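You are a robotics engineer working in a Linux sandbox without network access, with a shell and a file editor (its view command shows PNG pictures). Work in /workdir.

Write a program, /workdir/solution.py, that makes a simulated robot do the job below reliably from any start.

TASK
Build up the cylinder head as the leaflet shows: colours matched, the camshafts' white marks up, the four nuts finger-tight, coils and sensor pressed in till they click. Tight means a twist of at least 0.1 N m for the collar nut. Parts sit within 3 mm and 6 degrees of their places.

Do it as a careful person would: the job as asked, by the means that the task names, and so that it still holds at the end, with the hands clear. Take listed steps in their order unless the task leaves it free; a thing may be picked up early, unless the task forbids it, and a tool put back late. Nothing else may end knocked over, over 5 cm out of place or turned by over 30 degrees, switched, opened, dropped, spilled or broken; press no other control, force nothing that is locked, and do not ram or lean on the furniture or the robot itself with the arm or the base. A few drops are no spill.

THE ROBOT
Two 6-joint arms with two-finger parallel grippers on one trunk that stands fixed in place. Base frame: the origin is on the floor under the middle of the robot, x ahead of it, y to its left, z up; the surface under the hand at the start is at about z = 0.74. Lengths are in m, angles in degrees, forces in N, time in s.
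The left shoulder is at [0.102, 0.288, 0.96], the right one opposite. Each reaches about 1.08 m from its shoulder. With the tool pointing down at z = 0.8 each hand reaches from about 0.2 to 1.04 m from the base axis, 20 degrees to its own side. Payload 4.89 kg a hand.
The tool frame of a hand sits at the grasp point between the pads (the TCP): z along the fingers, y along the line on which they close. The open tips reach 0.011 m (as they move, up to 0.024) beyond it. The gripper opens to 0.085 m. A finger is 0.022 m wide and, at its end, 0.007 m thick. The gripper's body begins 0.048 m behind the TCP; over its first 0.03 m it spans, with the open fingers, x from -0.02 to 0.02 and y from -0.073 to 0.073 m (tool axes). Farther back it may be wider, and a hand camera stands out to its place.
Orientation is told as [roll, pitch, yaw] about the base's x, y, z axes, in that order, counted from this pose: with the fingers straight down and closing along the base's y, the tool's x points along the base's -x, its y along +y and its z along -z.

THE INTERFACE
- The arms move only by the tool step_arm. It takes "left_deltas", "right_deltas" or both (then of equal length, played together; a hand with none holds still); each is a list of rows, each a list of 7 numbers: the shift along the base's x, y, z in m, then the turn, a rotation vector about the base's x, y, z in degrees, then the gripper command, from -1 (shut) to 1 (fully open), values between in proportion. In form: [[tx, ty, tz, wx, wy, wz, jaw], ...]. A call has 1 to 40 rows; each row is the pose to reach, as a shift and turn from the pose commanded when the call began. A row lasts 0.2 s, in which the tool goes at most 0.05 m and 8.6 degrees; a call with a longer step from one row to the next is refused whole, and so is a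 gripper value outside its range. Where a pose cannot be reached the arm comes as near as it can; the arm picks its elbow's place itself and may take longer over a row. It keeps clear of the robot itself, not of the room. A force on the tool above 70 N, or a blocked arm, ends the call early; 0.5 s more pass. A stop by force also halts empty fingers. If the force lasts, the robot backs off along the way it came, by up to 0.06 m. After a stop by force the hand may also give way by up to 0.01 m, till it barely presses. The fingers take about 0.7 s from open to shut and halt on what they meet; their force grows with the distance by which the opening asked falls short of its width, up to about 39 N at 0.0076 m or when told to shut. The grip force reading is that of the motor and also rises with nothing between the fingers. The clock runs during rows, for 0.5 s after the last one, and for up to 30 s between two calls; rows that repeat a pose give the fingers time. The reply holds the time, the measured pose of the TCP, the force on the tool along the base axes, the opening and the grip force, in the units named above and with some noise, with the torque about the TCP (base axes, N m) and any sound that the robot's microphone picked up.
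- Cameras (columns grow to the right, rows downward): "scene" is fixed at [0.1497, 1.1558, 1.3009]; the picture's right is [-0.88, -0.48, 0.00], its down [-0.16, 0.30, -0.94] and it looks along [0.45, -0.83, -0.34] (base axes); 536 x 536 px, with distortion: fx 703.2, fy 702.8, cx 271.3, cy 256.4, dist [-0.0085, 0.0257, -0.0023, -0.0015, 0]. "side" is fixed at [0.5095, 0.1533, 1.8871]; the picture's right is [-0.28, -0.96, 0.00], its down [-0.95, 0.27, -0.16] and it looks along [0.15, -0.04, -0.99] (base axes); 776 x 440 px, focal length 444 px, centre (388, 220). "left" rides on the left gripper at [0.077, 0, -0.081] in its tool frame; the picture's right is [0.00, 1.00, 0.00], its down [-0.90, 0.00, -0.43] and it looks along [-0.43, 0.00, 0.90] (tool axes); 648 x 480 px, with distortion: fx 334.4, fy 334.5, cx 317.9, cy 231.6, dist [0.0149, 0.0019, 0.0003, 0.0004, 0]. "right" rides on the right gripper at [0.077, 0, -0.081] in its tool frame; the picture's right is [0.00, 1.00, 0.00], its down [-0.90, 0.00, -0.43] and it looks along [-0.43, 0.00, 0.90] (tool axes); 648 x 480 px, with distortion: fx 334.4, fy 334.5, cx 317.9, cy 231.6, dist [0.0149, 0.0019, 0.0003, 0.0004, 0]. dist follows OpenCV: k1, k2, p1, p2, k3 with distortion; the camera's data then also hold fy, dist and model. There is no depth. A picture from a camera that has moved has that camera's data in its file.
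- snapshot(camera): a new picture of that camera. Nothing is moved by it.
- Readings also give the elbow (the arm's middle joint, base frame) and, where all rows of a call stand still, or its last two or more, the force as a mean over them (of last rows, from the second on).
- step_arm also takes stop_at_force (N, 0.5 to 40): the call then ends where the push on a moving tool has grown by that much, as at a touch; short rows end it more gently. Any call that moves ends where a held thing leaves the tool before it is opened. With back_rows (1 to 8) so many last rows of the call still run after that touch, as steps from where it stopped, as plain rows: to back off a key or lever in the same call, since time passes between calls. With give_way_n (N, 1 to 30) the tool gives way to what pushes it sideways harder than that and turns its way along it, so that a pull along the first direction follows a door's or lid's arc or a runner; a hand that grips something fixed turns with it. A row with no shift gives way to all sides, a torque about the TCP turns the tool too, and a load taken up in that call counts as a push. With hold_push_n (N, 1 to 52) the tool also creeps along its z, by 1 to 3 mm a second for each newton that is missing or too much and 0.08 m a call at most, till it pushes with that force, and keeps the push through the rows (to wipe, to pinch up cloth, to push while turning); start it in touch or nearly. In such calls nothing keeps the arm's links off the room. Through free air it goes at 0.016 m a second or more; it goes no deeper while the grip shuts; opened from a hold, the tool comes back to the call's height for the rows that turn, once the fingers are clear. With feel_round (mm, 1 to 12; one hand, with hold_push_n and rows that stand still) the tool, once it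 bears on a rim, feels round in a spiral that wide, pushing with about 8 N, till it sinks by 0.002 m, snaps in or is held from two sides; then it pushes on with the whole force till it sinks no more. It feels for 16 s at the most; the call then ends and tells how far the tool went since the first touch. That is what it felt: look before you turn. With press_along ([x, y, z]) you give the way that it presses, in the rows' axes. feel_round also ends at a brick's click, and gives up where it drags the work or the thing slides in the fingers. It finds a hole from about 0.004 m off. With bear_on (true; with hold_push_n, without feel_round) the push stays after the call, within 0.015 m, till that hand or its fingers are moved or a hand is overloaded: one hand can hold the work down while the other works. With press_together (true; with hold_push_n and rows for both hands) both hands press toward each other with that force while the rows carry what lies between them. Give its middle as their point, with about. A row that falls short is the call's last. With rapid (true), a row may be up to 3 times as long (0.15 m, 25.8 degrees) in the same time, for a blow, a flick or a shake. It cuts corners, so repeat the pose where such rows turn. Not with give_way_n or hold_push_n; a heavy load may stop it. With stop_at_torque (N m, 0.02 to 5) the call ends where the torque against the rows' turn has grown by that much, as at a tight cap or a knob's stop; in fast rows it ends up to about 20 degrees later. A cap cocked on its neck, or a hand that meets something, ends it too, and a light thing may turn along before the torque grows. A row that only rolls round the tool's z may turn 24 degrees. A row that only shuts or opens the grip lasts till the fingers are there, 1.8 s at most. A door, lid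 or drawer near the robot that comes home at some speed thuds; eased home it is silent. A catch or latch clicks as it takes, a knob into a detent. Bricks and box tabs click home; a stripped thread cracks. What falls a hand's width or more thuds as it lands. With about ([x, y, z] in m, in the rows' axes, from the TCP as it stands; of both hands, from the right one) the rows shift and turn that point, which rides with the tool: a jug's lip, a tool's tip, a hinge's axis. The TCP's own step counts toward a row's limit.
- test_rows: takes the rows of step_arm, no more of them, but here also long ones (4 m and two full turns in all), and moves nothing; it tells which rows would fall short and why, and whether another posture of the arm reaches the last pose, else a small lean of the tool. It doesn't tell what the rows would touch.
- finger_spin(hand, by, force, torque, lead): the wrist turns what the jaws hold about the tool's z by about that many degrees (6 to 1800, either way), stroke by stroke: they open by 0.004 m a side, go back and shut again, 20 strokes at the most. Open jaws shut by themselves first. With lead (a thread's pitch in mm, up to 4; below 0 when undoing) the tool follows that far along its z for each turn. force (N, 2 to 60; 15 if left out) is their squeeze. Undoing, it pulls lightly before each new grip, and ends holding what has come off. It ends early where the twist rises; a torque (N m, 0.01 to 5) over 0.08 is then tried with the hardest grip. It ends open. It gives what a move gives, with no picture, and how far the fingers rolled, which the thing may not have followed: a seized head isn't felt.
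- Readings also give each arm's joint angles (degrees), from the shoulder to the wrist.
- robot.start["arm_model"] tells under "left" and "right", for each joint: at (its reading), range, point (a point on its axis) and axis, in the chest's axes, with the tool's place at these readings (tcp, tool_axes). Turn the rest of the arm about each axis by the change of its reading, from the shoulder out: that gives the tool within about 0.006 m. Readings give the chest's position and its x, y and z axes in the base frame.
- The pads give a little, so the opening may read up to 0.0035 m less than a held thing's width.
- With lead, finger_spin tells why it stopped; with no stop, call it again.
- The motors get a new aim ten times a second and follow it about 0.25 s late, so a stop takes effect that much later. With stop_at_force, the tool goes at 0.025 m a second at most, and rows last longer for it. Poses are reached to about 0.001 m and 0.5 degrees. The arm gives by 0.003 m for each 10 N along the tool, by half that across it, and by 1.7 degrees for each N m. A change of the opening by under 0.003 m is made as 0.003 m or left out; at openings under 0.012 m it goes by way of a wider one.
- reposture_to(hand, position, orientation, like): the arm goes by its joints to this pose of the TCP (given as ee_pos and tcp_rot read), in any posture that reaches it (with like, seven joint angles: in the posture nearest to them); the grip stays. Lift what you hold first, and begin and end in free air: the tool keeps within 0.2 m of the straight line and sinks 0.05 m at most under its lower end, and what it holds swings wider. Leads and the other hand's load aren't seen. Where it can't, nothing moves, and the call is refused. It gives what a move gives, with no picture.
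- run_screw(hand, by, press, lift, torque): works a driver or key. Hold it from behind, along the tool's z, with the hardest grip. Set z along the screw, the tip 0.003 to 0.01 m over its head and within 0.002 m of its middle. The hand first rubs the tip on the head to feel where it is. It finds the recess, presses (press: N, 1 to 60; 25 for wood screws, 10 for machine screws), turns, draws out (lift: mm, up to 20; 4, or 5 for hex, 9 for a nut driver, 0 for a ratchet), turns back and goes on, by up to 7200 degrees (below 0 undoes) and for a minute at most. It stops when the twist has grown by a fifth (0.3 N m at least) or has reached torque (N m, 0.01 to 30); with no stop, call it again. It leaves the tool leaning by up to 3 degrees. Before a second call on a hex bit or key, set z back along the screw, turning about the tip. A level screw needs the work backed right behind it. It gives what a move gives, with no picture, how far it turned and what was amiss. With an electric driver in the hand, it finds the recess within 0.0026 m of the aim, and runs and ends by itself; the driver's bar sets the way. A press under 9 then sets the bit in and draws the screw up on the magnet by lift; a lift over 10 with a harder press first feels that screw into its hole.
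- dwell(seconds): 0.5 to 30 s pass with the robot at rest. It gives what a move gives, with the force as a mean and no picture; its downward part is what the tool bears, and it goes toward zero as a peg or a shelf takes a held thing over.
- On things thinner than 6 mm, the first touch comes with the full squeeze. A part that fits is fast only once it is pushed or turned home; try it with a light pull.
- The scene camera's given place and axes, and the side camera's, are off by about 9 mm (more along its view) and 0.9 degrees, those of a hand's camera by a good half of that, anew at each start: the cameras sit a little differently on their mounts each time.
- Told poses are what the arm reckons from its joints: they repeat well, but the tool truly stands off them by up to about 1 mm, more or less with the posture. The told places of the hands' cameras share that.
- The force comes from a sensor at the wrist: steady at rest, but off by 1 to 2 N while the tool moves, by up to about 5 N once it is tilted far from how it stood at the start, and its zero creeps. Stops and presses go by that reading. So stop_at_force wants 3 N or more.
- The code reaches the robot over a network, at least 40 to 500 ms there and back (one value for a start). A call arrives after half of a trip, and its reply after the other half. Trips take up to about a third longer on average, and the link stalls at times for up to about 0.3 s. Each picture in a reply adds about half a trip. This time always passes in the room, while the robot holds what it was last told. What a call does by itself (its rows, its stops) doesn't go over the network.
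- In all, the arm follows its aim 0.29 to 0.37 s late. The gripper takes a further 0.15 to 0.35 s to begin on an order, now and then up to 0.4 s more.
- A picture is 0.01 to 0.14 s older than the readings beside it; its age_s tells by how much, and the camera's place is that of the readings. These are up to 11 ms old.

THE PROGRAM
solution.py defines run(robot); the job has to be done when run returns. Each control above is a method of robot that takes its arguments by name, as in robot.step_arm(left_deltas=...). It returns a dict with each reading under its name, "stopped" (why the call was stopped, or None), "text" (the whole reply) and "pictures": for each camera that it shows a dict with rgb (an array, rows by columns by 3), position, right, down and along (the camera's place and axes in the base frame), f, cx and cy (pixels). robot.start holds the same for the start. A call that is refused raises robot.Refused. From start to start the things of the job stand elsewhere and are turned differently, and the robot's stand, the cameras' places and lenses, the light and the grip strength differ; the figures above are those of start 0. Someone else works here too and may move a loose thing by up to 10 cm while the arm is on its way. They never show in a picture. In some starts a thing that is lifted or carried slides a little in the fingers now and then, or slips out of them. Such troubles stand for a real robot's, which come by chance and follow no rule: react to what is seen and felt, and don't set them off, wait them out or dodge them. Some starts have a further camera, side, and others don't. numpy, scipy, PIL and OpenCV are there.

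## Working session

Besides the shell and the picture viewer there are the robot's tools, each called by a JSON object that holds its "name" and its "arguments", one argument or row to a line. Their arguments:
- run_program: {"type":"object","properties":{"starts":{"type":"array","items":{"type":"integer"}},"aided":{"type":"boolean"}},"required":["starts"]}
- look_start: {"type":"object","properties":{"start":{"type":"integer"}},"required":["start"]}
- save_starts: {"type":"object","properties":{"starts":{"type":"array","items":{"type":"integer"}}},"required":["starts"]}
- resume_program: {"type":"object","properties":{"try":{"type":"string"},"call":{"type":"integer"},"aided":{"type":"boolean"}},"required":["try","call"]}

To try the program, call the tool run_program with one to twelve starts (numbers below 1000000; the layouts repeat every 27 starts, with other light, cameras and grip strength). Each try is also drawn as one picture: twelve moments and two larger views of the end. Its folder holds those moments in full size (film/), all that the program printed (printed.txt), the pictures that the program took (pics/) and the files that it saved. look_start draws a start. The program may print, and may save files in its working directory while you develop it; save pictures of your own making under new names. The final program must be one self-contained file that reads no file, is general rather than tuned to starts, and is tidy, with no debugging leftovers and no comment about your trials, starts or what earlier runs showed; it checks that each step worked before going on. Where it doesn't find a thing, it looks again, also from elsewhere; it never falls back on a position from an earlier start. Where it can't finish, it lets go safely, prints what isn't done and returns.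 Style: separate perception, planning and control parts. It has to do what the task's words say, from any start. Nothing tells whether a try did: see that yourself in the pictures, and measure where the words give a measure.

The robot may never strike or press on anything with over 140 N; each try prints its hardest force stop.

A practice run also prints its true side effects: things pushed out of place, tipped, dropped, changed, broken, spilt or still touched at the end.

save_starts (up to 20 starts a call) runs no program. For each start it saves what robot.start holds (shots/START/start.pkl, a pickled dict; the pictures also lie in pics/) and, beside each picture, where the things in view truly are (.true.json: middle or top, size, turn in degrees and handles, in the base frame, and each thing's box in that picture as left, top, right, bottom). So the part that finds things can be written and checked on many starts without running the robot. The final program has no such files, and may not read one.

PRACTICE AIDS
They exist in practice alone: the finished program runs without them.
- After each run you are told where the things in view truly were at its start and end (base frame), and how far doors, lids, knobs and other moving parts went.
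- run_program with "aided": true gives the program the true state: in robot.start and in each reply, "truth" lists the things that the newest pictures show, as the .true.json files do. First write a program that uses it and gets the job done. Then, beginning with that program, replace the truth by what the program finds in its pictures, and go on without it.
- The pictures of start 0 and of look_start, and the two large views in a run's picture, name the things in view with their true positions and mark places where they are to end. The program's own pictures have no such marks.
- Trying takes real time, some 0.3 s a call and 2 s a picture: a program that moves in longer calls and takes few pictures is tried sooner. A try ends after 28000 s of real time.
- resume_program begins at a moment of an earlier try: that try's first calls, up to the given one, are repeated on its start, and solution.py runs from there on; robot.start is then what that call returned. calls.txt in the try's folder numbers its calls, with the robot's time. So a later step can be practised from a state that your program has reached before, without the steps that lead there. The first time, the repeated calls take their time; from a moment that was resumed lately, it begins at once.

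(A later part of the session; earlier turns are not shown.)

```bash
cd /workdir && ls && wc -l src/*.py dev/*.py && ls tries 2>/dev/null | tail -30
```

```text
__pycache__
build.sh
dev
pics
runs
shots
solution.py
src
start0
summ.py
   107 src/10_geometry.py
   133 src/15_solids.py
    90 src/17_outlines.py
    72 src/20_things.py
   145 src/22_parts.py
    36 src/24_seats.py
   173 src/30_vision.py
    37 src/32_tints.py
    70 src/34_head.py
   227 src/36_finding.py
   116 src/37_fallen.py
   155 src/38_scene.py
    55 src/50_kinematics.py
   149 src/52_collision.py
    70 src/53_carrying.py
    38 src/54_views.py
   354 src/56_grasps.py
   139 src/60_arm.py
   190 src/70_lookout.py
   375 src/80_job.py
     5 dev/add_worlds.py
    66 dev/boot.py
   116 dev/common.py
    19 dev/e1.py
    31 dev/e2.py
     6 dev/ed.py
    85 dev/harness.py
     8 dev/lg.py
    15 dev/m_cam.py
     7 dev/m_fing.py
     6 dev/m_head0.py
    59 dev/m_head1.py
    38 dev/m_head2.py
    16 dev/m_head3.py
    15 dev/m_parts0.py
    40 dev/m_parts1.py
    20 dev/m_parts2.py
    13 dev/mk_worlds.py
     9 dev/pics.py
    24 dev/sum.py
    27 dev/t_carry.py
    20 dev/t_col.py
    14 dev/t_find.py
    17 dev/t_flip.py
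    14 dev/t_found.py
     7 dev/t_head.py
    11 dev/t_held.py
    24 dev/t_kin.py
    13 dev/t_mount.py
    10 dev/t_none.py
    27 dev/t_plan.py
    16 dev/t_roll.py
    29 dev/t_shove.py
    12 dev/t_tint.py
    19 dev/view.py
    18 dev/x1.py
    34 dev/x2.py
    40 dev/xlib.py
  3681 total
```

```bash
cd /workdir && cat src/70_lookout.py
```

```text
# ======================================================================================
# CONTROL: getting to know the bench
# ======================================================================================

BENCH_LEVEL = 0.74
HEAD_SEARCH = [(0.72, -0.05), (0.55, -0.42), (0.55, 0.42), (0.45, -0.1), (0.9, -0.35), (0.9, 0.35), (0.25, -0.6), (0.25, 0.6)]
CALIBRATION_VIEWS = [(-150, 15), (-90, 42), (-30, 20), (25, 45), (85, 15), (145, 35)]


class Lookout:
    """Moves the arms, one at a time, and keeps the scene up to date."""

    def __init__(self, robot):
        self.robot = robot
        self.all_arms = [Arm(robot, side) for side in ("left", "right")]
        self.arms, self.active, self.scene = list(self.all_arms), None, None
        self.finds = np.full((1, 3), np.inf)
        self.unknown = [box((-2000, 2000), (-2000, 2000), (0, BENCH_LEVEL / MM + 275))]

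    def obstacles(self, arm, *without):
        others = [solid for other in self.all_arms if other is not arm for solid in other.solids(other.pose)]
        return others + self.unknown + (self.scene.obstacles(*without) if self.scene else [])

    def travel(self, arm, target, *without, opening=None, hold=1, way=None):
        self.use(arm)
        if way is None:
            body = hand_body(round(max(arm.opening, arm.asked, opening or 0.0), 3), arm.load, 3 * MM)
            way = arm.planner.way(arm.aim, target, body, self.obstacles(arm, *without))
        if way is None:
            arm.barred.append(target)
            arm.rise(0.03)
            raise Trouble("no free way")
        stopped = arm.follow(way, opening, hold)
        if stopped or apart(arm.pose, target)[0] > 4 * MM:
            raise Trouble(f"the {arm.side} arm did not get to its pose ({stopped})")

    def park(self, arm):
        self.active = arm
        self.travel(arm, arm.parking, hold=0)
        self.active = None

    def use(self, arm):
        if self.active not in (arm, None):
            self.park(self.active)
        self.active = arm

    def view_of(self, target, distances, arms=None, opening=None, **wishes):
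        """A picture of the target by the arm that sees it best, or None if none can."""
        options = []
        for arm in arms or self.arms:
            found = best_view(arm, target, distances, self.unknown + (self.scene.obstacles() if self.scene else []), **wishes)
            if found:
                far = np.linalg.norm(target - arm.kinematics.shoulder)
                options.append((found[1] + 3 * far + 0.5 * (arm is not self.active), found[0], arm))
        if not options:
            return None
        _, T, arm = min(options, key=lambda option: option[0])
        self.travel(arm, T, opening=opening)
        return arm.look()

    def find_the_head(self):
        views = []
        for x, y in HEAD_SEARCH:
            views += filter(None, [self.view_of(np.array([x, y, BENCH_LEVEL]), (0.5, 0.46, 0.42), slant=5)])
            fit = views and find_head(views[-1], BENCH_LEVEL + DECK_HEIGHT * MM)
            if fit:
                self.scene = Scene(fit.pose)
                return views
        raise Trouble("the cylinder head was not found")

    def scan(self, views, times, distances=(0.42, 0.46, 0.5)):
        """Adds views until they show each place in the zone this many times."""
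        points = zone_points(self.scene.head, 30) + 0.01 * EZ
        local = place(inverse(self.scene.head), points) / MM
        points = points[(np.abs(local[:, 0]) < 500) & (local[:, 1] > -240) & (local[:, 1] < 370)]
        solids = self.scene.solids()
        points = points[np.min([solid.distance(points) for solid in solids], axis=0) > 8 * MM]
        if self.scene.bench is not None:
            points = points[self.scene.to_edge(points) > -0.02]
        distance, hopeless = np.linalg.norm(points[:, None] - points, axis=-1), np.zeros(len(points), bool)
        for _ in range(14):
            shown = sum(view.shows(points, solids, 20) & (angle_between(view.eye - points, EZ) < 42) for view in views)
            wanted = (shown < times) & ~hopeless
            gains = wanted * (np.exp(-(distance / 0.14) ** 2) @ wanted)
            if gains.max() < 3:
                break
            handy = np.linalg.norm(points - (self.active or self.arms[0]).pose[:3, 3], axis=1)
            best = np.argmax(gains * np.exp(-handy / 0.4))
            hopeless |= distance[best] < 0.05
            views += filter(None, [self.view_of(points[best], distances, slant=5, avoid=[view.eye for view in views if times > 1])])
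        return views

    def calibrate_cameras(self):
        """Finds each camera's true place on its hand, and the head's exact pose."""
        heads = {}
        for arm in sorted(self.all_arms, key=lambda arm: arm is not self.active):
            views, found = [], None
            for shift in (0, 25):
                for wrist, slant in CALIBRATION_VIEWS:
                    views += filter(None, [self.view_of(self.scene.head[:3, 3], (0.21, 0.25, 0.3), [arm], slant=slant, wrist=wrist + shift)])
                found = calibrate(views, arm.mount, self.scene.head)
                if found:
                    arm.mount, heads[arm] = found
                    arm.gains = white_balance([arm.corrected(view) for view in views], heads[arm])
                    break
        if not heads:
            raise Trouble("the cameras could not be calibrated")
        self.arms, poses = list(heads), np.array(list(heads.values()))
        self.scene.head = pose(poses[:, :3, 3].mean(0), Rotation.from_matrix(poses[:, :3, :3]).mean().as_matrix())
        for arm in self.arms:
            arm.shift_by(self.scene.head[:3, 3] - heads[arm][:3, 3])

    def survey(self):
        for arm in self.all_arms:
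            self.park(arm)
        views = self.scan(self.find_the_head(), 1)
        self.unknown = moved([box((-2000, 2000), (-2000, 2000), (-500, 55)), box((-2000, 2000), (190, 2000), (-500, 210))], self.scene.head)
        self.calibrate_cameras()
        views = [view.arm.corrected(view) for view in views if view.arm in self.arms]
        self.scene.search(views)
        for times in (2, 3):
            if any(self.scene.missing(kind) for kind in PARTS + [LEAFLET, BLOCK, CRADLE]):
                self.scene.search(self.scan(views, times))
        if not self.scene.missing(LEAFLET):
            self.unknown = []

    def look_round(self, target, distances, slants, before=(), **wishes):
        """Pictures of the target at these slants, each from another side than those before."""
        views = []
        for slant in slants:
            avoid = [view.eye for view in (*before, *views)]
            views += filter(None, [self.view_of(target, distances, opening=FINGER_OPEN, slant=slant, avoid=avoid, **wishes)])
        return views

    def look_for(self, kind, near):
        """Searches for a lost part, first round where it last was, then farther off, then everywhere.

        A doubtful find counts only after a wider search, and only at the very end if it has counted before.
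        """
        scene, views, found = self.scene, [], []
        near = near * [1, 1, 0] + min(near[2], scene.level + 0.045) * EZ
        ring = near + turn(EZ, np.arange(0, 360, 72)) @ [0.17, 0, 0]
        everywhere = zone_points(scene.head, 220) + 0.03 * EZ
        for stage, centres in enumerate(([near], ring, everywhere, everywhere)):
            if stage == 0:
                views += self.look_round(near, (0.27, 0.31, 0.35), (8, 32, 32))
            elif stage == 1:
                views += self.look_round(near, (0.42, 0.46, 0.38), (8, 28, 28), views)
            else:
                self.scan(views, stage)
            scene.forget_gone(views)
            for thing in scene.fallen(kind, views, [centre for centre in centres if scene.to_edge(centre) > -0.1])[:2]:
                if not any(map(is_sure, found)) and self.bears_out(thing, views):
                    found.append(thing)
            for thing in sorted(found, key=lambda thing: -thing.quality):
                if is_sure(thing) or stage == 3 or (stage > 0 and np.linalg.norm(self.finds - thing.middle, axis=1).min() > 0.012):
                    log('FOUND', thing.kind.name, thing.middle * 1000, thing.pose[2, :3], round(thing.quality, 2), 'stage', stage)  #dev
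                    self.finds = np.vstack([self.finds, thing.middle])
                    scene.add(thing, views)
                    return scene.search(views)
        raise Trouble(f"a {kind.name} can't be found", 8)

    def bears_out(self, thing, views):
        """Whether new pictures from close by show a candidate too. Takes its pose anew from them."""
        log('CANDIDATE', thing.kind.name, thing.middle * 1000, thing.pose[2, :3], round(thing.quality, 2))  #dev
        if thing.quality < 0.36:
            return False
        self.scene.things.append(thing)
        try:
            close = self.look_round(thing.middle, close_range(thing.kind), (15, 38), views[-3:])
        finally:
            self.scene.things.remove(thing)
        views += close
        if not close or not self.scene.track(thing, close, sway=3.0):
            return False
        best = likeliest(thing.kind, [refit(thing.kind, T, views, self.scene.solids(), 2 * MM, 3.0)
                                      for T in (thing.pose, *thing.kind.mistakable(thing.pose))])
        thing.pose, thing.quality = best.pose, (thing.quality + best.quality) / 2
        return self.scene.bears(thing)


def is_sure(thing):
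    return thing.quality > 1.4 * thing.kind.plausible


def close_range(kind):
    """The distances from which a part is best looked at."""
    return (0.23, 0.27, 0.32) if kind.radius > 0.07 else (0.19, 0.23, 0.28, 0.33)
```

```bash
cd /workdir && cat src/80_job.py
```

```text
# ======================================================================================
# CONTROL: taking, carrying and placing parts
# ======================================================================================

class Handler(Lookout):
    """Takes parts and puts them down. held is the part in the hand, and hold the tool's pose in that part's frame."""

    def __init__(self, robot):
        super().__init__(robot)
        self.held, self.hold, self.width = None, None, None

    def inspect(self, thing, move=None):
        """Looks at a part from close by, to take its pose anew and to see that its neighbours are still there."""
        wishes = dict(arms=[move.arm], wrist=move.arm.kinematics.solve(move.take)[0][5]) if move else {}
        plain = thing.kind not in CAMSHAFTS.values() and thing.kind.lies_as_usual(thing.pose)
        views = self.look_round(thing.middle, close_range(thing.kind), (10,) if plain else (10, 35), **wishes)
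        if views and not self.scene.track(thing, views):
            self.lose(thing)
        log('inspected', thing.kind.name, thing.middle * 1000, thing.pose[2, :3])  #dev
        for other in self.scene.forget_gone(views) if views else ():
            self.lose(other)
        return views

    def lose(self, thing):
        """Looks for a thing that isn't where it was, and breaks off the present move."""
        if thing in self.scene.things:
            self.scene.things.remove(thing)
        if thing.kind in PARTS:
            self.look_for(thing.kind, thing.middle)
        else:
            self.scene.search(self.look_round(thing.middle, (0.4, 0.44, 0.36), (8, 28)))
        raise Trouble(f"a {thing.kind.name} was not where it had been")

    def take_hold(self, thing, move, views):
        """Brings the open fingers round a part, after a last look, and shuts them."""
        arm, before = move.arm, thing.pose
        top = place(thing.pose, thing.kind.skin)
        top = top[np.linalg.norm((top - move.take[:3, 3])[:, :2], axis=1) < 0.07, 2].max(initial=0.0)
        rise = max(top + 0.022 - place(move.take, fingertip(move.width) * EZ)[2], 0.025)
        self.travel(arm, arm.planner.drawn_in(drawn_back(move.take, rise), 4 * MM), opening=move.opening)
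        view = arm.look()
        if view.shows(thing.middle[None], self.scene.solids(thing))[0] and not self.scene.track(thing, [view]):
            self.lose(thing)
        if not self.scene.track(thing, views + [view]) or apart(before, thing.pose)[0] > 2.5 * MM:
            raise Trouble(f"a {thing.kind.name} has moved")
        take = thing.pose @ inverse(before) @ move.take
        log('last look', (thing.pose[:3, 3] - before[:3, 3]) * 1000)  #dev
        met = arm.close_in(take, 18 * MM)
        if not met:
            arm.grip(0.0)
        if met or not -4 * MM < arm.opening - move.width < 3 * MM:
            log('MISSED', met, arm.opening, move.width)  #dev
            arm.barred.append(take)
            arm.grip(max(move.opening, arm.opening + 3 * MM))
            arm.withdraw()
            self.lose(thing)
        self.held, self.hold, self.width = thing, move.hold, arm.opening
        arm.load = tuple(moved(thing.kind.solids, inverse(self.hold)))

    def lift_off(self):
        """Lifts the part just taken, but leaves it where it is if it sticks."""
        arm, thing = self.active, self.held
        start = arm.aim
        stuck = arm.rise(0.012, 0.004, stop_at_force=30)
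        self.check_grip()
        if stuck:
            arm.slide(start, 0.004, stop_at_force=10)
            arm.barred.append(start)
            self.let_go()
            raise Trouble(f"a {thing.kind.name} sticks", 3)

    def check_grip(self):
        """Makes sure that the part is still in the fingers; else looks for it."""
        arm, thing = self.active, self.held
        thing.pose = arm.pose @ inverse(self.hold)
        if arm.opening < 6 * MM:
            log('DROPPED', thing.kind.name, thing.middle * 1000)  #dev
            self.held, arm.load = None, ()
            arm.rise(0.05)
            self.lose(thing)

    def let_go(self):
        arm, thing = self.active, self.held
        thing.pose = arm.pose @ inverse(self.hold)
        arm.grip(max(self.width, min(arm.opening, self.width + 2 * MM)) + HANDLING[thing.kind].release)
        self.held, arm.load = None, ()
        arm.withdraw()

    def carry(self, target):
        arm = self.active
        way = low_way(arm, arm.aim, target, self.held, self.hold, self.scene, self.obstacles(arm, self.held))
        if way is None: log('ODD: no low way')  #dev
        try:
            self.travel(arm, target, self.held, way=way)
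        finally:
            self.check_grip()

    def hover(self, goal, rise):
        """Carries the held part to this height above its goal and takes a new measure of how it is held."""
        arm = self.active
        for _ in range(3):
            self.carry(arm.planner.drawn_in(shifted(goal @ self.hold, rise * EZ), MM))
            view = arm.look()
            before, hold = self.hold, held_pose(self.held.kind, self.hold, view)
            if hold is not None:
                self.hold = hold
                arm.load = tuple(moved(self.held.kind.solids, inverse(hold)))
            if np.less(apart(before, self.hold), (5 * MM, 6)).all():
                break
        return view

    def put_down(self, goal):
        arm, thing = self.active, self.held
        self.hover(goal, 0.02 if thing.kind in CAMSHAFTS.values() else 0.012)
        arm.slide(shifted(goal @ self.hold, 0.005 * EZ))
        arm.feel_down(0.014, 3.5, 1.2 * MM)
        self.check_grip()
        self.let_go()
        if not thing.kind.stays(goal):
            self.lose(thing)

    def shove(self, thing):
        """Pushes a part that can't be taken where it lies to where it has more room."""
        plan = plan_shove(self.scene, self.arms, thing)
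        if plan is None:
            raise Trouble(f"a {thing.kind.name} can't be taken", 5)
        arm, start, shift = plan
        log('SHOVE', thing.kind.name, thing.middle * 1000, shift * 1000, arm.side, round(angle_between(start[:3, 2], -EZ)))  #dev
        self.travel(arm, arm.planner.drawn_in(shifted(start, 0.035 * EZ), 2 * MM), opening=0.0)
        arm.barred.append(start)
        if not arm.slide(start, 0.005, stop_at_force=5):
            arm.slide(shifted(start, shift), 0.005, stop_at_force=12)
            thing.pose = shifted(thing.pose, (arm.pose[:3, 3] - start[:3, 3]) * [1, 1, 0])
            arm.slide(shifted(arm.aim, -4 * MM * unit(shift)))
        arm.rise(0.05)
        self.lose(thing)

    def free_hand(self):
        """After a mishap, puts a part that is still held down on the bench."""
        if self.held:
            self.active.grip(0.0)
            self.check_grip()
            goal = plan_put_down(self.scene, self.arms, self.active, self.held, self.hold, self.width)
            if goal is None:
                self.active.feel_down(0.2, 3.5, 4 * MM)
                self.let_go()
            else:
                self.put_down(goal)


# ======================================================================================
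# CONTROL: the assembly
# ======================================================================================

NUT_TWIST = 0.25
PRESS_FORCES = (18, 28, 38, 50)
ROLL_LIMIT = 3.0
PATIENCE = 16


class Job(Handler):
    def handiest_arms(self):
        return sorted(self.arms, key=lambda arm: arm is not self.active)

    def next_part(self, seat):
        """The loose part of the seat's kind that is best taken next, with its move if there is one."""
        if not self.scene.loose(seat.kind):
            self.look_for(seat.kind, self.scene.head[:3, 3])
            raise Trouble(f"a {seat.kind.name} had to be looked for")
        plans = []
        for thing in sorted(self.scene.loose(seat.kind), key=lambda thing: np.linalg.norm(thing.middle - self.scene.head[:3, 3])):
            move, final = plan_move(self.scene, self.arms, thing, seat) or (None, False)
            if final or thing.middle[2] > self.scene.head[2, 3]:
                return thing, move
            plans.append((thing, move))
        return min(plans, key=lambda plan: plan[1] is None)

    def bring(self, seat):
        """Moves a part to the seat, or one step nearer to that."""
        thing, move = self.next_part(seat)
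        views = self.inspect(thing, move)
        plan = plan_move(self.scene, self.arms, thing, seat)
        if plan is None:
            return self.shove(thing)
        move, final = plan
        log('==', seat.name, move.arm.side, 'cost', round(move.cost, 1), 'final', final, 'lean', round(angle_between(move.take[:3, 2], -EZ)), round(angle_between((move.goal @ move.hold)[:3, 2], -EZ)), 'to', move.goal[2, :3])  #dev
        self.take_hold(thing, move, views)
        self.lift_off()
        if final:
            self.insert(seat, move.goal)
        else:
            self.put_down(move.goal)

    def lower_into(self, seat, goal):
        """Lowers the held part into its seat as far as it goes without force."""
        arm, thing, handling = self.active, self.held, HANDLING[seat.kind]
        for pause in handling.pauses[:-1]:
            self.hover(goal, handling.entry + pause)
        for _ in range(3):
            view = self.hover(goal, handling.entry + handling.pauses[-1])
            head = self.scene.head_in(view, solids_of(self.scene.things))
            log('head seen off by', (head[:3, 3] - self.scene.head[:3, 3]) * 1000)  #dev
            home = shifted(goal, place(head, seat.pose[:3, 3]) - goal[:3, 3]) @ self.hold
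            arm.settle(shifted(home, (handling.entry + 0.003) * EZ))
            self.check_grip()
            arm.feel_down(handling.entry + 0.007, handling.push, 2 * MM)
            self.check_grip()
            log('lowered', (arm.pose[:3, 3] - home[:3, 3]) * 1000, arm.force)  #dev
            if arm.pose[2, 3] - home[2, 3] > handling.stand:
                arm.press(10, feel_round=2.5)
                self.check_grip()
                log('FELT ROUND', (arm.pose[:3, 3] - home[:3, 3]) * 1000, arm.force)  #dev
            if arm.pose[2, 3] - home[2, 3] < handling.stand:
                return
            arm.rise(handling.entry + 0.012 - (arm.pose[2, 3] - home[2, 3]))
        arm.barred.append(home)
        raise Trouble(f"the {seat.name} does not go in")

    def insert(self, seat, goal):
        arm, thing = self.active, self.held
        arm.clicked = False
        self.lower_into(seat, goal)
        thing.seat = seat
        if seat.kind is NUT:
            self.held, arm.load = None, ()
            return self.screw_down(thing)
        self.let_go()
        thing.pose, thing.finished = shifted(goal, seat.proud * EZ), False
        self.confirm(thing, [arm.look()])

    def confirm(self, thing, views):
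        """Makes sure that a part sits in its seat, with a closer look if these views leave doubt."""
        if not self.scene.sits(thing, views):
            views = self.look_round(thing.middle, close_range(thing.kind), (12, 32))
            if views and not self.scene.sits(thing, views):
                self.lose(thing)
        if thing.kind in CAMSHAFTS.values():
            log('roll', angle_between(thing.pose[:3, 0], EZ))  #dev
            thing.finished = angle_between(thing.pose[:3, 0], EZ) < ROLL_LIMIT
        elif not thing.seat.proud:
            thing.finished = True

    def finish(self, thing):
        """Does what is left to do on a part that sits in its seat."""
        if thing.kind is NUT:
            self.reach_for(thing, plan_spin(self.scene, self.handiest_arms(), thing), 0.024, 0.02)
            self.active.feel_down(0.02, 4, 3 * MM)
            self.screw_down(thing)
        elif thing.kind in (SENSOR, COIL):
            self.press_home(thing)
        else:
            self.confirm(thing, self.look_round(thing.middle, close_range(thing.kind), (10, 30)))
            if not thing.finished:
                self.true_up(thing)

    def reach_for(self, thing, plan, opening, rise):
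        """Goes to this height above a planned tool pose at a part in the head, and gives that pose."""
        if plan is None:
            raise Trouble(f"the {thing.seat.name} can't be reached")
        arm, T = plan
        self.travel(arm, shifted(T, rise * EZ), opening=opening)
        arm.settle(shifted(T, rise * EZ))
        return T

    def true_up(self, thing):
        """Rolls a camshaft in its saddles by one stroke towards marks up."""
        plan = plan_roll(self.scene, self.handiest_arms(), thing)
        if plan is None:
            raise Trouble(f"the {thing.kind.name} can't be rolled in place", 5)
        arm, opening, stroke = plan
        log('TRUE UP', angle_between(thing.pose[:3, 0], EZ), 'stroke', round(apart(stroke[0], stroke[-1])[1], 1), 'opening', opening, 'leans', angle_between(stroke[[0, -1], :3, 2], -EZ))  #dev
        self.travel(arm, arm.planner.drawn_in(drawn_back(stroke[0], 0.04), 2 * MM), opening=opening)
        arm.settle(drawn_back(stroke[0], 0.018))
        if arm.close_in(stroke[0], 15 * MM):
            arm.barred.append(stroke[0])
        else:
            arm.grip(0.0)
            arm.follow(stroke[1:] @ inverse(stroke[0]) @ arm.aim, hold=1, stop_at_force=20)
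            arm.grip(opening)
        arm.withdraw()

    def screw_down(self, thing):
        """Spins the nut between the fingers down its stud till it is tight."""
        arm, rolled, tight = self.active, 0.0, False
        home = self.scene.head @ thing.seat.pose
        turns = max(thing.pose[2, 3] - home[2, 3], 0.0) / THREAD_PITCH
        while rolled < 3200 and not tight:
            angle, stopped = arm.spin(1200, torque=NUT_TWIST)
            rolled, tight = rolled + max(angle, 150), "twist" in str(stopped)
        log('spun', rolled, stopped, round(turns * 360))  #dev
        arm.grip(0.021)
        arm.rise(0.045)
        thing.pose, thing.finished = home, tight and rolled > 360 * (turns - 1.5)
        if not thing.finished:
            self.lose(thing)

    def press_home(self, thing):
        """Presses on top of a part with the shut fingers till it clicks."""
        home = self.reach_for(thing, plan_press(self.scene, self.handiest_arms(), thing), 0.0, 0.012)
        arm = self.active
        arm.feel_down(0.017, 4, 2 * MM)
        log('touched', (arm.pose[:3, 3] - home[:3, 3]) * 1000)  #dev
        if arm.pose[2, 3] > home[2, 3] - 3 * MM:
            for force in PRESS_FORCES:
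                arm.press(force)
                if arm.clicked:
                    break
            log('pressed', force, arm.clicked, (arm.pose[:3, 3] - home[:3, 3]) * 1000)  #dev
        depth = home[2, 3] - arm.pose[2, 3]
        arm.rise(0.05)
        thing.finished, arm.clicked = -0.8 * MM < depth < 3 * MM or arm.clicked, False
        if not thing.finished:
            self.lose(thing)
        thing.pose = self.scene.head @ thing.seat.pose

    def fill(self, seat):
        patience, last = PATIENCE, None
        while patience > 0 and not self.is_done(seat):
            try:
                self.free_hand()
                thing = self.scene.part_in(seat)
                if thing is None:
                    self.bring(seat)
                else:
                    self.finish(thing)
                patience -= 1
            except Trouble as trouble:
                log('TROUBLE', trouble)  #dev
                patience, last = patience - trouble.weight, trouble
        if not self.is_done(seat):
            raise Trouble(f"the {seat.name} could not be fitted: {last}")

    def is_done(self, seat):
        thing = self.scene and self.scene.part_in(seat)
        return bool(thing and thing.finished)

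    def look_over(self, seats):
        """Checks the parts in these seats from above."""
        views = self.look_round(self.scene.head[:3, 3] + 0.02 * EZ, (0.25, 0.29, 0.33), (8, 28))
        for thing in filter(None, map(self.scene.part_in, seats)):
            self.confirm(thing, views)

    def build(self):
        for number, stage in enumerate(STAGES):
            shafts = [seat for earlier in STAGES[:number] for seat in earlier if seat.kind in CAMSHAFTS.values()]
            for _ in range(3):
                for seat in shafts + stage:
                    self.fill(seat)
                try:
                    self.look_over(shafts + stage)
                except Trouble as trouble:
                    log('TROUBLE', trouble)  #dev
                if all(map(self.is_done, shafts + stage)):
                    break

    def stand_clear(self):
        """Puts down what is still held and takes the hands away."""
        for _ in range(3):
            try:
                self.free_hand()
                return self.active and self.park(self.active)
            except Trouble:
                continue


def run(robot):
    job = Job(robot)
    try:
        job.survey()
        job.build()
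    except Trouble as trouble:
        print(f"Stopped: {trouble}.")
    job.stand_clear()
    left = [seat.name for seat in SEATS if not job.is_done(seat)]
    print("Not done: " + ", ".join(left) if left else "The cylinder head is built up.")
```

```bash
cd /workdir && cat src/38_scene.py src/36_finding.py
```

```text
class Scene:
    """What is known of the bench: the head's pose and all things."""

    def __init__(self, head):
        self.head, self.things, self.bench = head, [], None

    @property
    def level(self):
        return self.head[2, 3] - DECK_HEIGHT * MM

    def solids(self, *without):
        return moved(HEAD.solids, self.head) + solids_of(thing for thing in self.things if thing not in without)

    def obstacles(self, *without):
        """The solids, the bench, and walls round the zone, since nothing is known of what lies beyond."""
        (left, right), (_, back), height = ZONE[0], ZONE[1], (-400, 215)
        bounds = [box((-2000, 2000), (-2000, 2000), (-400, -DECK_HEIGHT)), box((-2000, 2000), (back, 2000), height),
                  box((-2000, left), (-200, back), height), box((right, 2000), (-200, back), height)]
        return moved(bounds, self.head) + self.solids(*without)

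    def loose(self, kind):
        return [thing for thing in self.things if thing.kind is kind and thing.seat is None]

    def missing(self, kind):
        return kind.count - sum(thing.kind is kind for thing in self.things)

    def search(self, views):
        """Adds the missing things that the views show lying on the bench."""
        survey = Survey(views, self.head, self.things)
        for thing in survey.complete()[len(self.things):]:
            self.add(thing, views)
        if self.bench is None:
            self.bench = survey.bench()

    def add(self, thing, views):
        if thing.kind in CAMSHAFTS.values():
            thing.pose = with_marks(thing.kind, thing.pose, views, self.solids())
        self.things.append(thing)
        for seat in SEATS:
            if seat.kind is thing.kind and not self.part_in(seat) and seat.holds(inverse(self.head) @ thing.pose):
                thing.seat = seat

    def part_in(self, seat):
        return next((thing for thing in self.things if thing.seat is seat), None)

    def fallen(self, kind, views, centres):
        """The likeliest candidates for a missing part, lying in any way round these points."""
        survey = Survey(views, self.head, self.things)
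        starts = [thing.pose for thing in survey.tinted_parts() + survey.left_overs() if thing.kind is kind and thing.quality > 0.4]
        starts += [self.head @ T for seat in SEATS if not self.part_in(seat) for T in seat.pockets(kind)]
        found = [thing for near in centres
                 for thing in Dragnet(survey, near, lambda places: self.to_edge(places) > -0.02).candidates(kind, starts)]
        return sorted(found, key=lambda thing: -thing.quality)

    def track(self, thing, views, slack=4 * MM, sway=None):
        """Fits a thing anew. Tells whether it is still about where it was."""
        others = self.solids(thing)
        fit = refit(thing.kind, thing.pose, views, others, slack, sway)
        log('      track', thing.kind.name, len(views), round(fit.quality, 2), fit.count, fit.x)  #dev
        if fit.support < 12 or fit.quality < thing.kind.plausible:
            return False
        thing.pose, thing.quality = fit.pose, fit.quality
        if thing.kind in CAMSHAFTS.values():
            thing.pose = with_marks(thing.kind, thing.pose, views, others)
        return True

    def bears(self, thing):
        """Whether a thing rests on the bench or on something else, and neither floats nor lies sunk."""
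        skin = place(thing.pose, thing.kind.skin)
        height = skin[:, 2].min() - self.level
        return height > -4 * MM and min(height, *(solid.distance(skin).min() for solid in self.solids(thing))) < 5 * MM

    def forget_gone(self, views):
        """Forgets the loose things in whose places the views show the bare bench, and gives them."""
        gone = []
        for thing in [thing for thing in self.things if thing.seat is None and thing.kind is not LEAFLET]:
            others, skin = self.solids(thing), place(thing.pose, thing.kind.skin[::3])
            seeing = [view for view in views if view.shows(skin, others, 10).mean() > 0.7]
            shown = [tint_masks(view.rgb, 1.0)["bench"][view.covered(thing.solids, -2 * MM)] for view in seeing]
            if shown and np.concatenate(shown + [[0]]).mean() > 0.6 and refit(thing.kind, thing.pose, seeing, others).quality < 0.3:
                gone.append(thing)
        self.things = [thing for thing in self.things if thing not in gone]
        return gone

    def sits(self, thing, views):
        """Whether the views show a part in its seat, and the right way up. Takes a camshaft's roll anew."""
        kind, others = thing.kind, self.solids(thing)
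        if kind in CAMSHAFTS.values():
            thing.pose = with_marks(kind, thing.pose, views, others)
            if any(other.kind is BRIDGE and other.seat for other in self.things):
                return True
        fit, *wrong = (Fit(views, kind, free_moves(T, kind.middle), (1.5, 1.5, 1.0, 2, 2, 1), (4, 3, 2), others)
                       for T in (thing.pose, *kind.mistakable(thing.pose)))
        log('      sits', thing.seat.name, len(views), round(fit.quality, 2), fit.count, round(fit.merit), [round(w.merit) for w in wrong], fit.x)  #dev
        if fit.quality < 0.35 or max(other.merit for other in wrong) > 1.2 * fit.merit + 3:
            return False
        return thing.seat.holds(inverse(self.head) @ fit.pose)

    def head_in(self, view, others):
        """The head's pose as this view has it, which also takes out the arm's own errors."""
        fit = Fit([view], HEAD, free_moves(self.head, np.zeros(3)), (2, 2, 0.5, 0.15, 0.15, 0.3), (4, 3, 2), others)
        return fit.pose if fit.support > 50 and fit.quality > 0.4 else self.head

    def to_edge(self, points):
        """How far inside the bench's outline these points lie."""
        corners = self.bench[:, 0]
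        inwards = unit(np.roll(corners, -1, axis=0) - corners)[:, ::-1] * [-1, 1]
        return dot(points[..., None, :2] - corners, inwards).min(-1)

    def free_spots(self, margin):
        """Points on the bench that lie at least this far from its edges and from everything on it."""
        points = zone_points(self.head, 20)
        points = points[self.to_edge(points) > margin]
        room = np.min([solid.distance(points + 0.01 * EZ) for solid in self.solids()], axis=0)
        return points[room > margin]


def with_marks(kind, T, views, others):
    """A camshaft's pose, rolled about its axis to where its white marks show."""
    rolls = np.arange(-180.0, 180.0, 3.0)
    poses = T @ pose(R=turn(EZ, rolls))
    along = grid([9.6], [0], range(-10, 11, 4)) * MM
    scores, counts = np.zeros(len(rolls)), np.zeros(len(rolls))
    for view in views:
        points = place(poses, along)
        shown = view.shows(points, others) & (dot(unit(view.eye - points), poses[:, None, :3, 0]) > 0.3)
        colours = view.sample(view.project(points))
        scores += np.sum(shown * colours.min(-1) / (colours.max(-1) + 10), axis=1)
        counts += shown.sum(1)
    whiteness = np.where(counts > 2, scores / np.maximum(counts, 1), 0.0)
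    whiteness = np.mean([np.roll(whiteness, shift) for shift in range(-3, 4)], axis=0)
    if whiteness.max() < 0.62:
        return poses[np.argmin(np.mean([np.roll(counts, shift) for shift in range(-25, 26)], axis=0))] if counts.any() else T
    start, marks = poses[np.argmax(whiteness)], Model(kind.solids, kind.marks)
    return Fit(views, marks, lambda x: start @ pose(R=turn(EZ, x[0])), (10,), (3, 2), others).pose


def held_pose(kind, hold, view):
    """The tool's pose in the frame of the part that it holds, fitted from about hold; None if the part doesn't show."""
    sag = turn(EY, np.degrees(np.arctan2(-view.tool[2, 0], -view.tool[2, 2])))
    pads = pose((fingertip(0.025) - 6 * MM) * EZ, sag)

    def fitted(spread, start=0.0):
        return Fit([view], kind, lambda x: view.tool @ pads @ small_move(x) @ inverse(pads) @ inverse(hold), spread, (6, 4, 3, 2), start=start)

    fit = fitted((0.7, 0.3, 0.7, 0.4, 1.5, 0.4))
    slid = max((fitted((0.8, 0.4, 3.0, 1.0, 5.0, 1.0), np.array([across, 0, down, 0, angle, 0]))
                for across, down, angle in product((-4, 0, 4), (-3, 0, 3, 6, 10), (-10, 0, 10))), key=lambda fit: fit.merit)
    log('in hand', fit.x, 'q', round(fit.quality, 2), fit.count, round(fit.merit), 'wide', slid.x, round(slid.quality, 2), slid.count, round(slid.merit))  #dev
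    if slid.merit > 1.4 * fit.merit + 3:
        log('SLID', slid.x)  #dev
        fit = slid
    return inverse(fit.pose) @ view.tool if fit.quality > 0.33 else None


class Thing:
    """One thing in the scene. A part that has a seat sits in the head, and is finished once nothing is left to do on it."""

    def __init__(self, kind, T, quality=1.0):
        self.kind, self.pose, self.quality, self.seat, self.finished = kind, T, quality, None, False

    @property
    def solids(self):
        return moved(self.kind.solids, self.pose)

    @property
    def middle(self):
        return place(self.pose, self.kind.middle)

    def overlaps(self, other):
        if np.linalg.norm(self.middle - other.middle) > self.kind.radius + other.kind.radius:
            return False
        return any(solid.distance(np.array([core.frame[:3, 3] for core in b.solids])).min() < -1.5 * MM
                   for a, b in ((self, other), (other, self)) for solid in a.solids)


def solids_of(things):
    return [solid for thing in things for solid in thing.solids]


def free_moves(T, centre):
    """The poses that lie shifted from T and turned about a point of the thing, along and about the base's axes."""
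    pivot = pose(place(T, centre))
    rest = inverse(pivot) @ T
    return lambda x: pivot @ small_move(x) @ rest


def reaches_for(views, point, slack):
    """Search widths in pixels, narrowing from this slack."""
    first = np.clip(slack / min(view.pixel_size(point) for view in views), 2.0, 16.0)
    return np.geomspace(first, 2.0, 2 + int(np.log(first / 2) / 0.5))


def refit(kind, T, views, others, slack=4 * MM, sway=None):
    """A thing's pose, fitted anew from about T."""
    sway = kind.sway if sway is None else sway
    side = 2 * slack / MM
    spread = (side, side, sway, sway, sway, np.degrees(2 * slack / kind.radius))
    return Fit(views, kind, free_moves(T, kind.middle), spread, reaches_for(views, T[:3, 3], slack), others)


def likeliest(kind, fits):
    """The thing that the best of these fits stands for."""
    fit = max(fits, key=lambda fit: fit.merit * (1.0 if kind.lies_as_usual(fit.pose) else 0.9))
    return Thing(kind, fit.pose, fit.support / (fit.count + 10))


def zone_points(head, step):
    """Points on the bench all over the zone round the head."""
    return place(head, grid(*(np.arange(low + step / 2, high, step) for low, high in ZONE), [-DECK_HEIGHT]) * MM)


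class Survey:
    """Finds things on the bench in a set of views. things are those whose places are known."""

    def __init__(self, views, head, things):
        self.views, self.head, self.level = views, head, head[2, 3] - DECK_HEIGHT * MM
        self.things, self.known, self.tints, self.open = [], moved(HEAD.solids, head), {}, {}
        for view in views:
            self.tints[view] = tint_masks(view.rgb, (view.eye[2] - self.level) / view.focal[0])
            self.open[view] = ~view.covered(view.screens + self.known, 1.5 * MM)
            self.open[view][[0, -1]] = self.open[view][:, [0, -1]] = False
        self.add(things)

    def add(self, things):
        self.things += things
        self.known += solids_of(things)
        for view in self.views:
            self.open[view] &= ~view.covered(solids_of(things), 1.5 * MM)

    def missing(self, kind):
        return kind.count - sum(thing.kind is kind for thing in self.things)

    def complete(self):
        """The known things and all others that the views show."""
        if self.missing(LEAFLET):
            self.find_leaflet()
        candidates = self.tinted_parts()
        self.accept(candidates, 0.5)
        self.accept([thing for thing in candidates if thing.kind in CAMSHAFTS.values()], 0.38)
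        for kind in (BLOCK, CRADLE):
            if self.missing(kind):
                self.find_wooden(kind)
        self.accept(self.left_overs(), 0.58)
        return self.things

    def accept(self, candidates, least):
        """Takes on the best candidates that get in nothing's way."""
        for thing in sorted(candidates, key=lambda thing: -thing.quality):
            if thing.quality > least and self.missing(thing.kind) and self.has_room_for(thing):
                self.add([thing])

    def has_room_for(self, thing):
        middle = place(inverse(self.head), thing.middle)
        return (place(thing.pose, thing.kind.skin)[:, 2].min() > self.level - 12 * MM and not any(map(thing.overlaps, self.things))
                and all(solid.distance(middle) > -5 * MM for solid in HEAD.solids))

    def seeing(self, point):
        return [view for view in self.views if view.shows(point[None], self.known, -30)[0]]

    def votes(self, tint, points, views):
        """Whether the views show the tint at these points, from -1 to 1; 0 where none shows the point."""
        votes, voters = 0.0, 0.0
        for view in views:
            cells = view.cells(view.project(points))
            voters = voters + self.open[view][cells]
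            votes = votes + self.open[view][cells] * (2.0 * self.tints[view][tint][cells] - 1)
        return votes / np.maximum(voters, 1)

    def tint_scores(self, kind, poses, views):
        """How well the tints at a kind's spots agree with each of these poses, from -1 to 1."""
        total = sum(weight * self.votes(tint, place(poses, points), views).mean(1) for tint, points, weight in kind.spots)
        return total / sum(abs(weight) for _, _, weight in kind.spots)

    def in_zone(self, points):
        local = place(inverse(self.head), points)[..., :2] / MM
        return ((local > ZONE[:, 0]) & (local < ZONE[:, 1])).all(-1)

    def sweep(self, kind, places, yaws):
        """Finds a large thing by trying it at all these places and headings."""
        poses = pose(places[:, None], turn(EZ, yaws)[None]).reshape(-1, 4, 4)
        scores = np.concatenate([self.tint_scores(kind, batch, self.views)
                                 for batch in np.array_split(poses, len(poses) // 2000 + 1)])

        def fitted(T):
            fit = refit(kind, T, self.views, self.known, 8 * MM)
            return Thing(kind, fit.pose, fit.quality * self.tint_scores(kind, fit.pose[None], self.views)[0])

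        found = []
        while len(found) < 5 and scores.max() > 0.25:
            best = poses[np.argmax(scores)]
            scores[(np.linalg.norm(poses[:, :3, 3] - best[:3, 3], axis=1) < 0.03 * (1 + len(found)))] = -1
            found.append(fitted(best))
        if found:
            best = max(found, key=lambda thing: thing.quality)
            found += [fitted(best.pose @ pose(0.015 * way)) for way in (EX, -EX, EY, -EY)]
            self.add([thing for thing in [max(found, key=lambda thing: thing.quality)] if thing.quality > 0.22])

    def find_leaflet(self):
        places = place(self.head, grid(range(-210, 211, 14), range(100, 440, 12), [-DECK_HEIGHT]) * MM)
        self.sweep(LEAFLET, places, heading(self.head[:3, 0]) + np.arange(-28, 29, 4.0))

    def find_wooden(self, kind):
        places = zone_points(self.head, 11)
        near = places[:, None] + grid([-22, 0, 22], [-22, 0, 22], [kind.mark[2] / MM]) * MM
        places = places[self.votes("wood", near, self.views).mean(1) > -0.4]
        if len(places):
            self.sweep(kind, places, np.arange(0, 180, 7.5))

    def seeds(self, view, mask, least, most):
        """The middles of the mask's blobs that measure between these areas in square mm."""
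        size = (view.eye[2] - self.level) / view.focal[0]
        mask = cv2.morphologyEx(np.uint8(mask & self.open[view]), cv2.MORPH_CLOSE, disc(6 * MM / size))
        found = []
        for pixels in blobs(mask, 4):
            area = len(pixels) * (view.pixel_size(view.on_level(pixels.mean(0), self.level)) / MM) ** 2
            if least < area < most:
                found.append(pixels.mean(0))
        return found

    def guesses(self, kind, view, pixel, mark, rests):
        """The likeliest poses of a thing whose mark shows at this pixel."""
        for rest in rests:
            height = place(rest, mark)[2]
            point = view.on_level(pixel, self.level + height)
            if not self.in_zone(point):
                continue
            yaws = np.arange(0.0, 360.0, 4.0)
            poses = pose(point, turn(EZ, yaws)) @ pose(R=rest[:3, :3]) @ pose(-mark)
            if abs(rest[2, 2]) > 0.9 and kind is not BRIDGE:
                yield from poses[[0, 7]] if kind is NUT else poses[:1]
            elif not kind.spots:
                yield from poses[::10]
            else:
                scores = self.tint_scores(kind, poses, [view])
                scores = (np.roll(scores, 1) + 2 * scores + np.roll(scores, -1)) / 4
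                peaks = np.flatnonzero((scores >= np.roll(scores, 1)) & (scores > np.roll(scores, -1))
                                       & (scores > max(scores.max() - 0.4, 0.25)))
                yield from poses[peaks[np.argsort(-scores[peaks])[:3]]]

    def attempt(self, kind, view, pixel, mark, rests):
        """The best fit, if any, of a kind to a blob, checked in all views."""
        fits = [refit(kind, T, [view], self.known) for T in self.guesses(kind, view, pixel, mark, rests)]
        fits = sorted((fit for fit in fits if fit.quality > 0.3 and fit.count > 15), key=lambda fit: -fit.support)[:3]
        fits = [refit(kind, fit.pose, [view] + [v for v in self.seeing(place(fit.pose, kind.middle)) if v is not view],
                      self.known, max(3, kind.sway) * MM) for fit in fits]
        return [likeliest(kind, fits)] if fits else []

    def tinted_parts(self):
        """Candidates for the missing parts, resting as usual, at the blobs of their tints."""
        candidates = []
        for view in self.views:
            for tint, least, most in SEED_AREAS:
                kinds = [kind for kind in PARTS if kind.tint == tint and self.missing(kind)]
                for pixel in self.seeds(view, self.tints[view][tint], least, most) if kinds else ():
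                    sure = solids_of(thing for thing in candidates if thing.quality > 0.62)
                    if not hidden(view.eye, view.on_level(pixel, self.level)[None], sure).any():
                        candidates += [thing for kind in kinds
                                       for thing in self.attempt(kind, view, pixel, kind.mark, kind.rests[:kind.usual])]
        return candidates

    def left_overs(self):
        """Candidates for the missing small parts, resting in any way, on whatever else is not bench."""
        kinds, candidates = [kind for kind in PARTS if self.missing(kind) and kind.radius < 0.07], []
        for view in self.views if kinds else ():
            left_over = cv2.morphologyEx(np.uint8(~self.tints[view]["bench"] & self.open[view]), cv2.MORPH_OPEN, disc(3))
            for pixel in self.seeds(view, left_over > 0, 60, 4500):
                candidates += [thing for kind in kinds for thing in self.attempt(kind, view, pixel, kind.middle, kind.rests)]
        return candidates

    def bench(self):
        """The outline of what the views show of the bench within the zone."""
        points = zone_points(self.head, 10)
        near = points[:, None] + grid([-4, 4], [-4, 4], [0]) * MM
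        green = (self.votes("bench", near, self.views) > 0.5).all(1).reshape(-1, round(np.ptp(ZONE[0]) / 10))
        green = cv2.morphologyEx(np.uint8(green), cv2.MORPH_OPEN, np.ones((3, 3), np.uint8))
        return cv2.convexHull(np.float32(points[green.ravel() > 0, :2]))


SEED_AREAS = (("blue", 30, 900), ("red", 30, 900), ("green", 60, 900), ("brass", 15, 500), ("hole", 12, 130))
```

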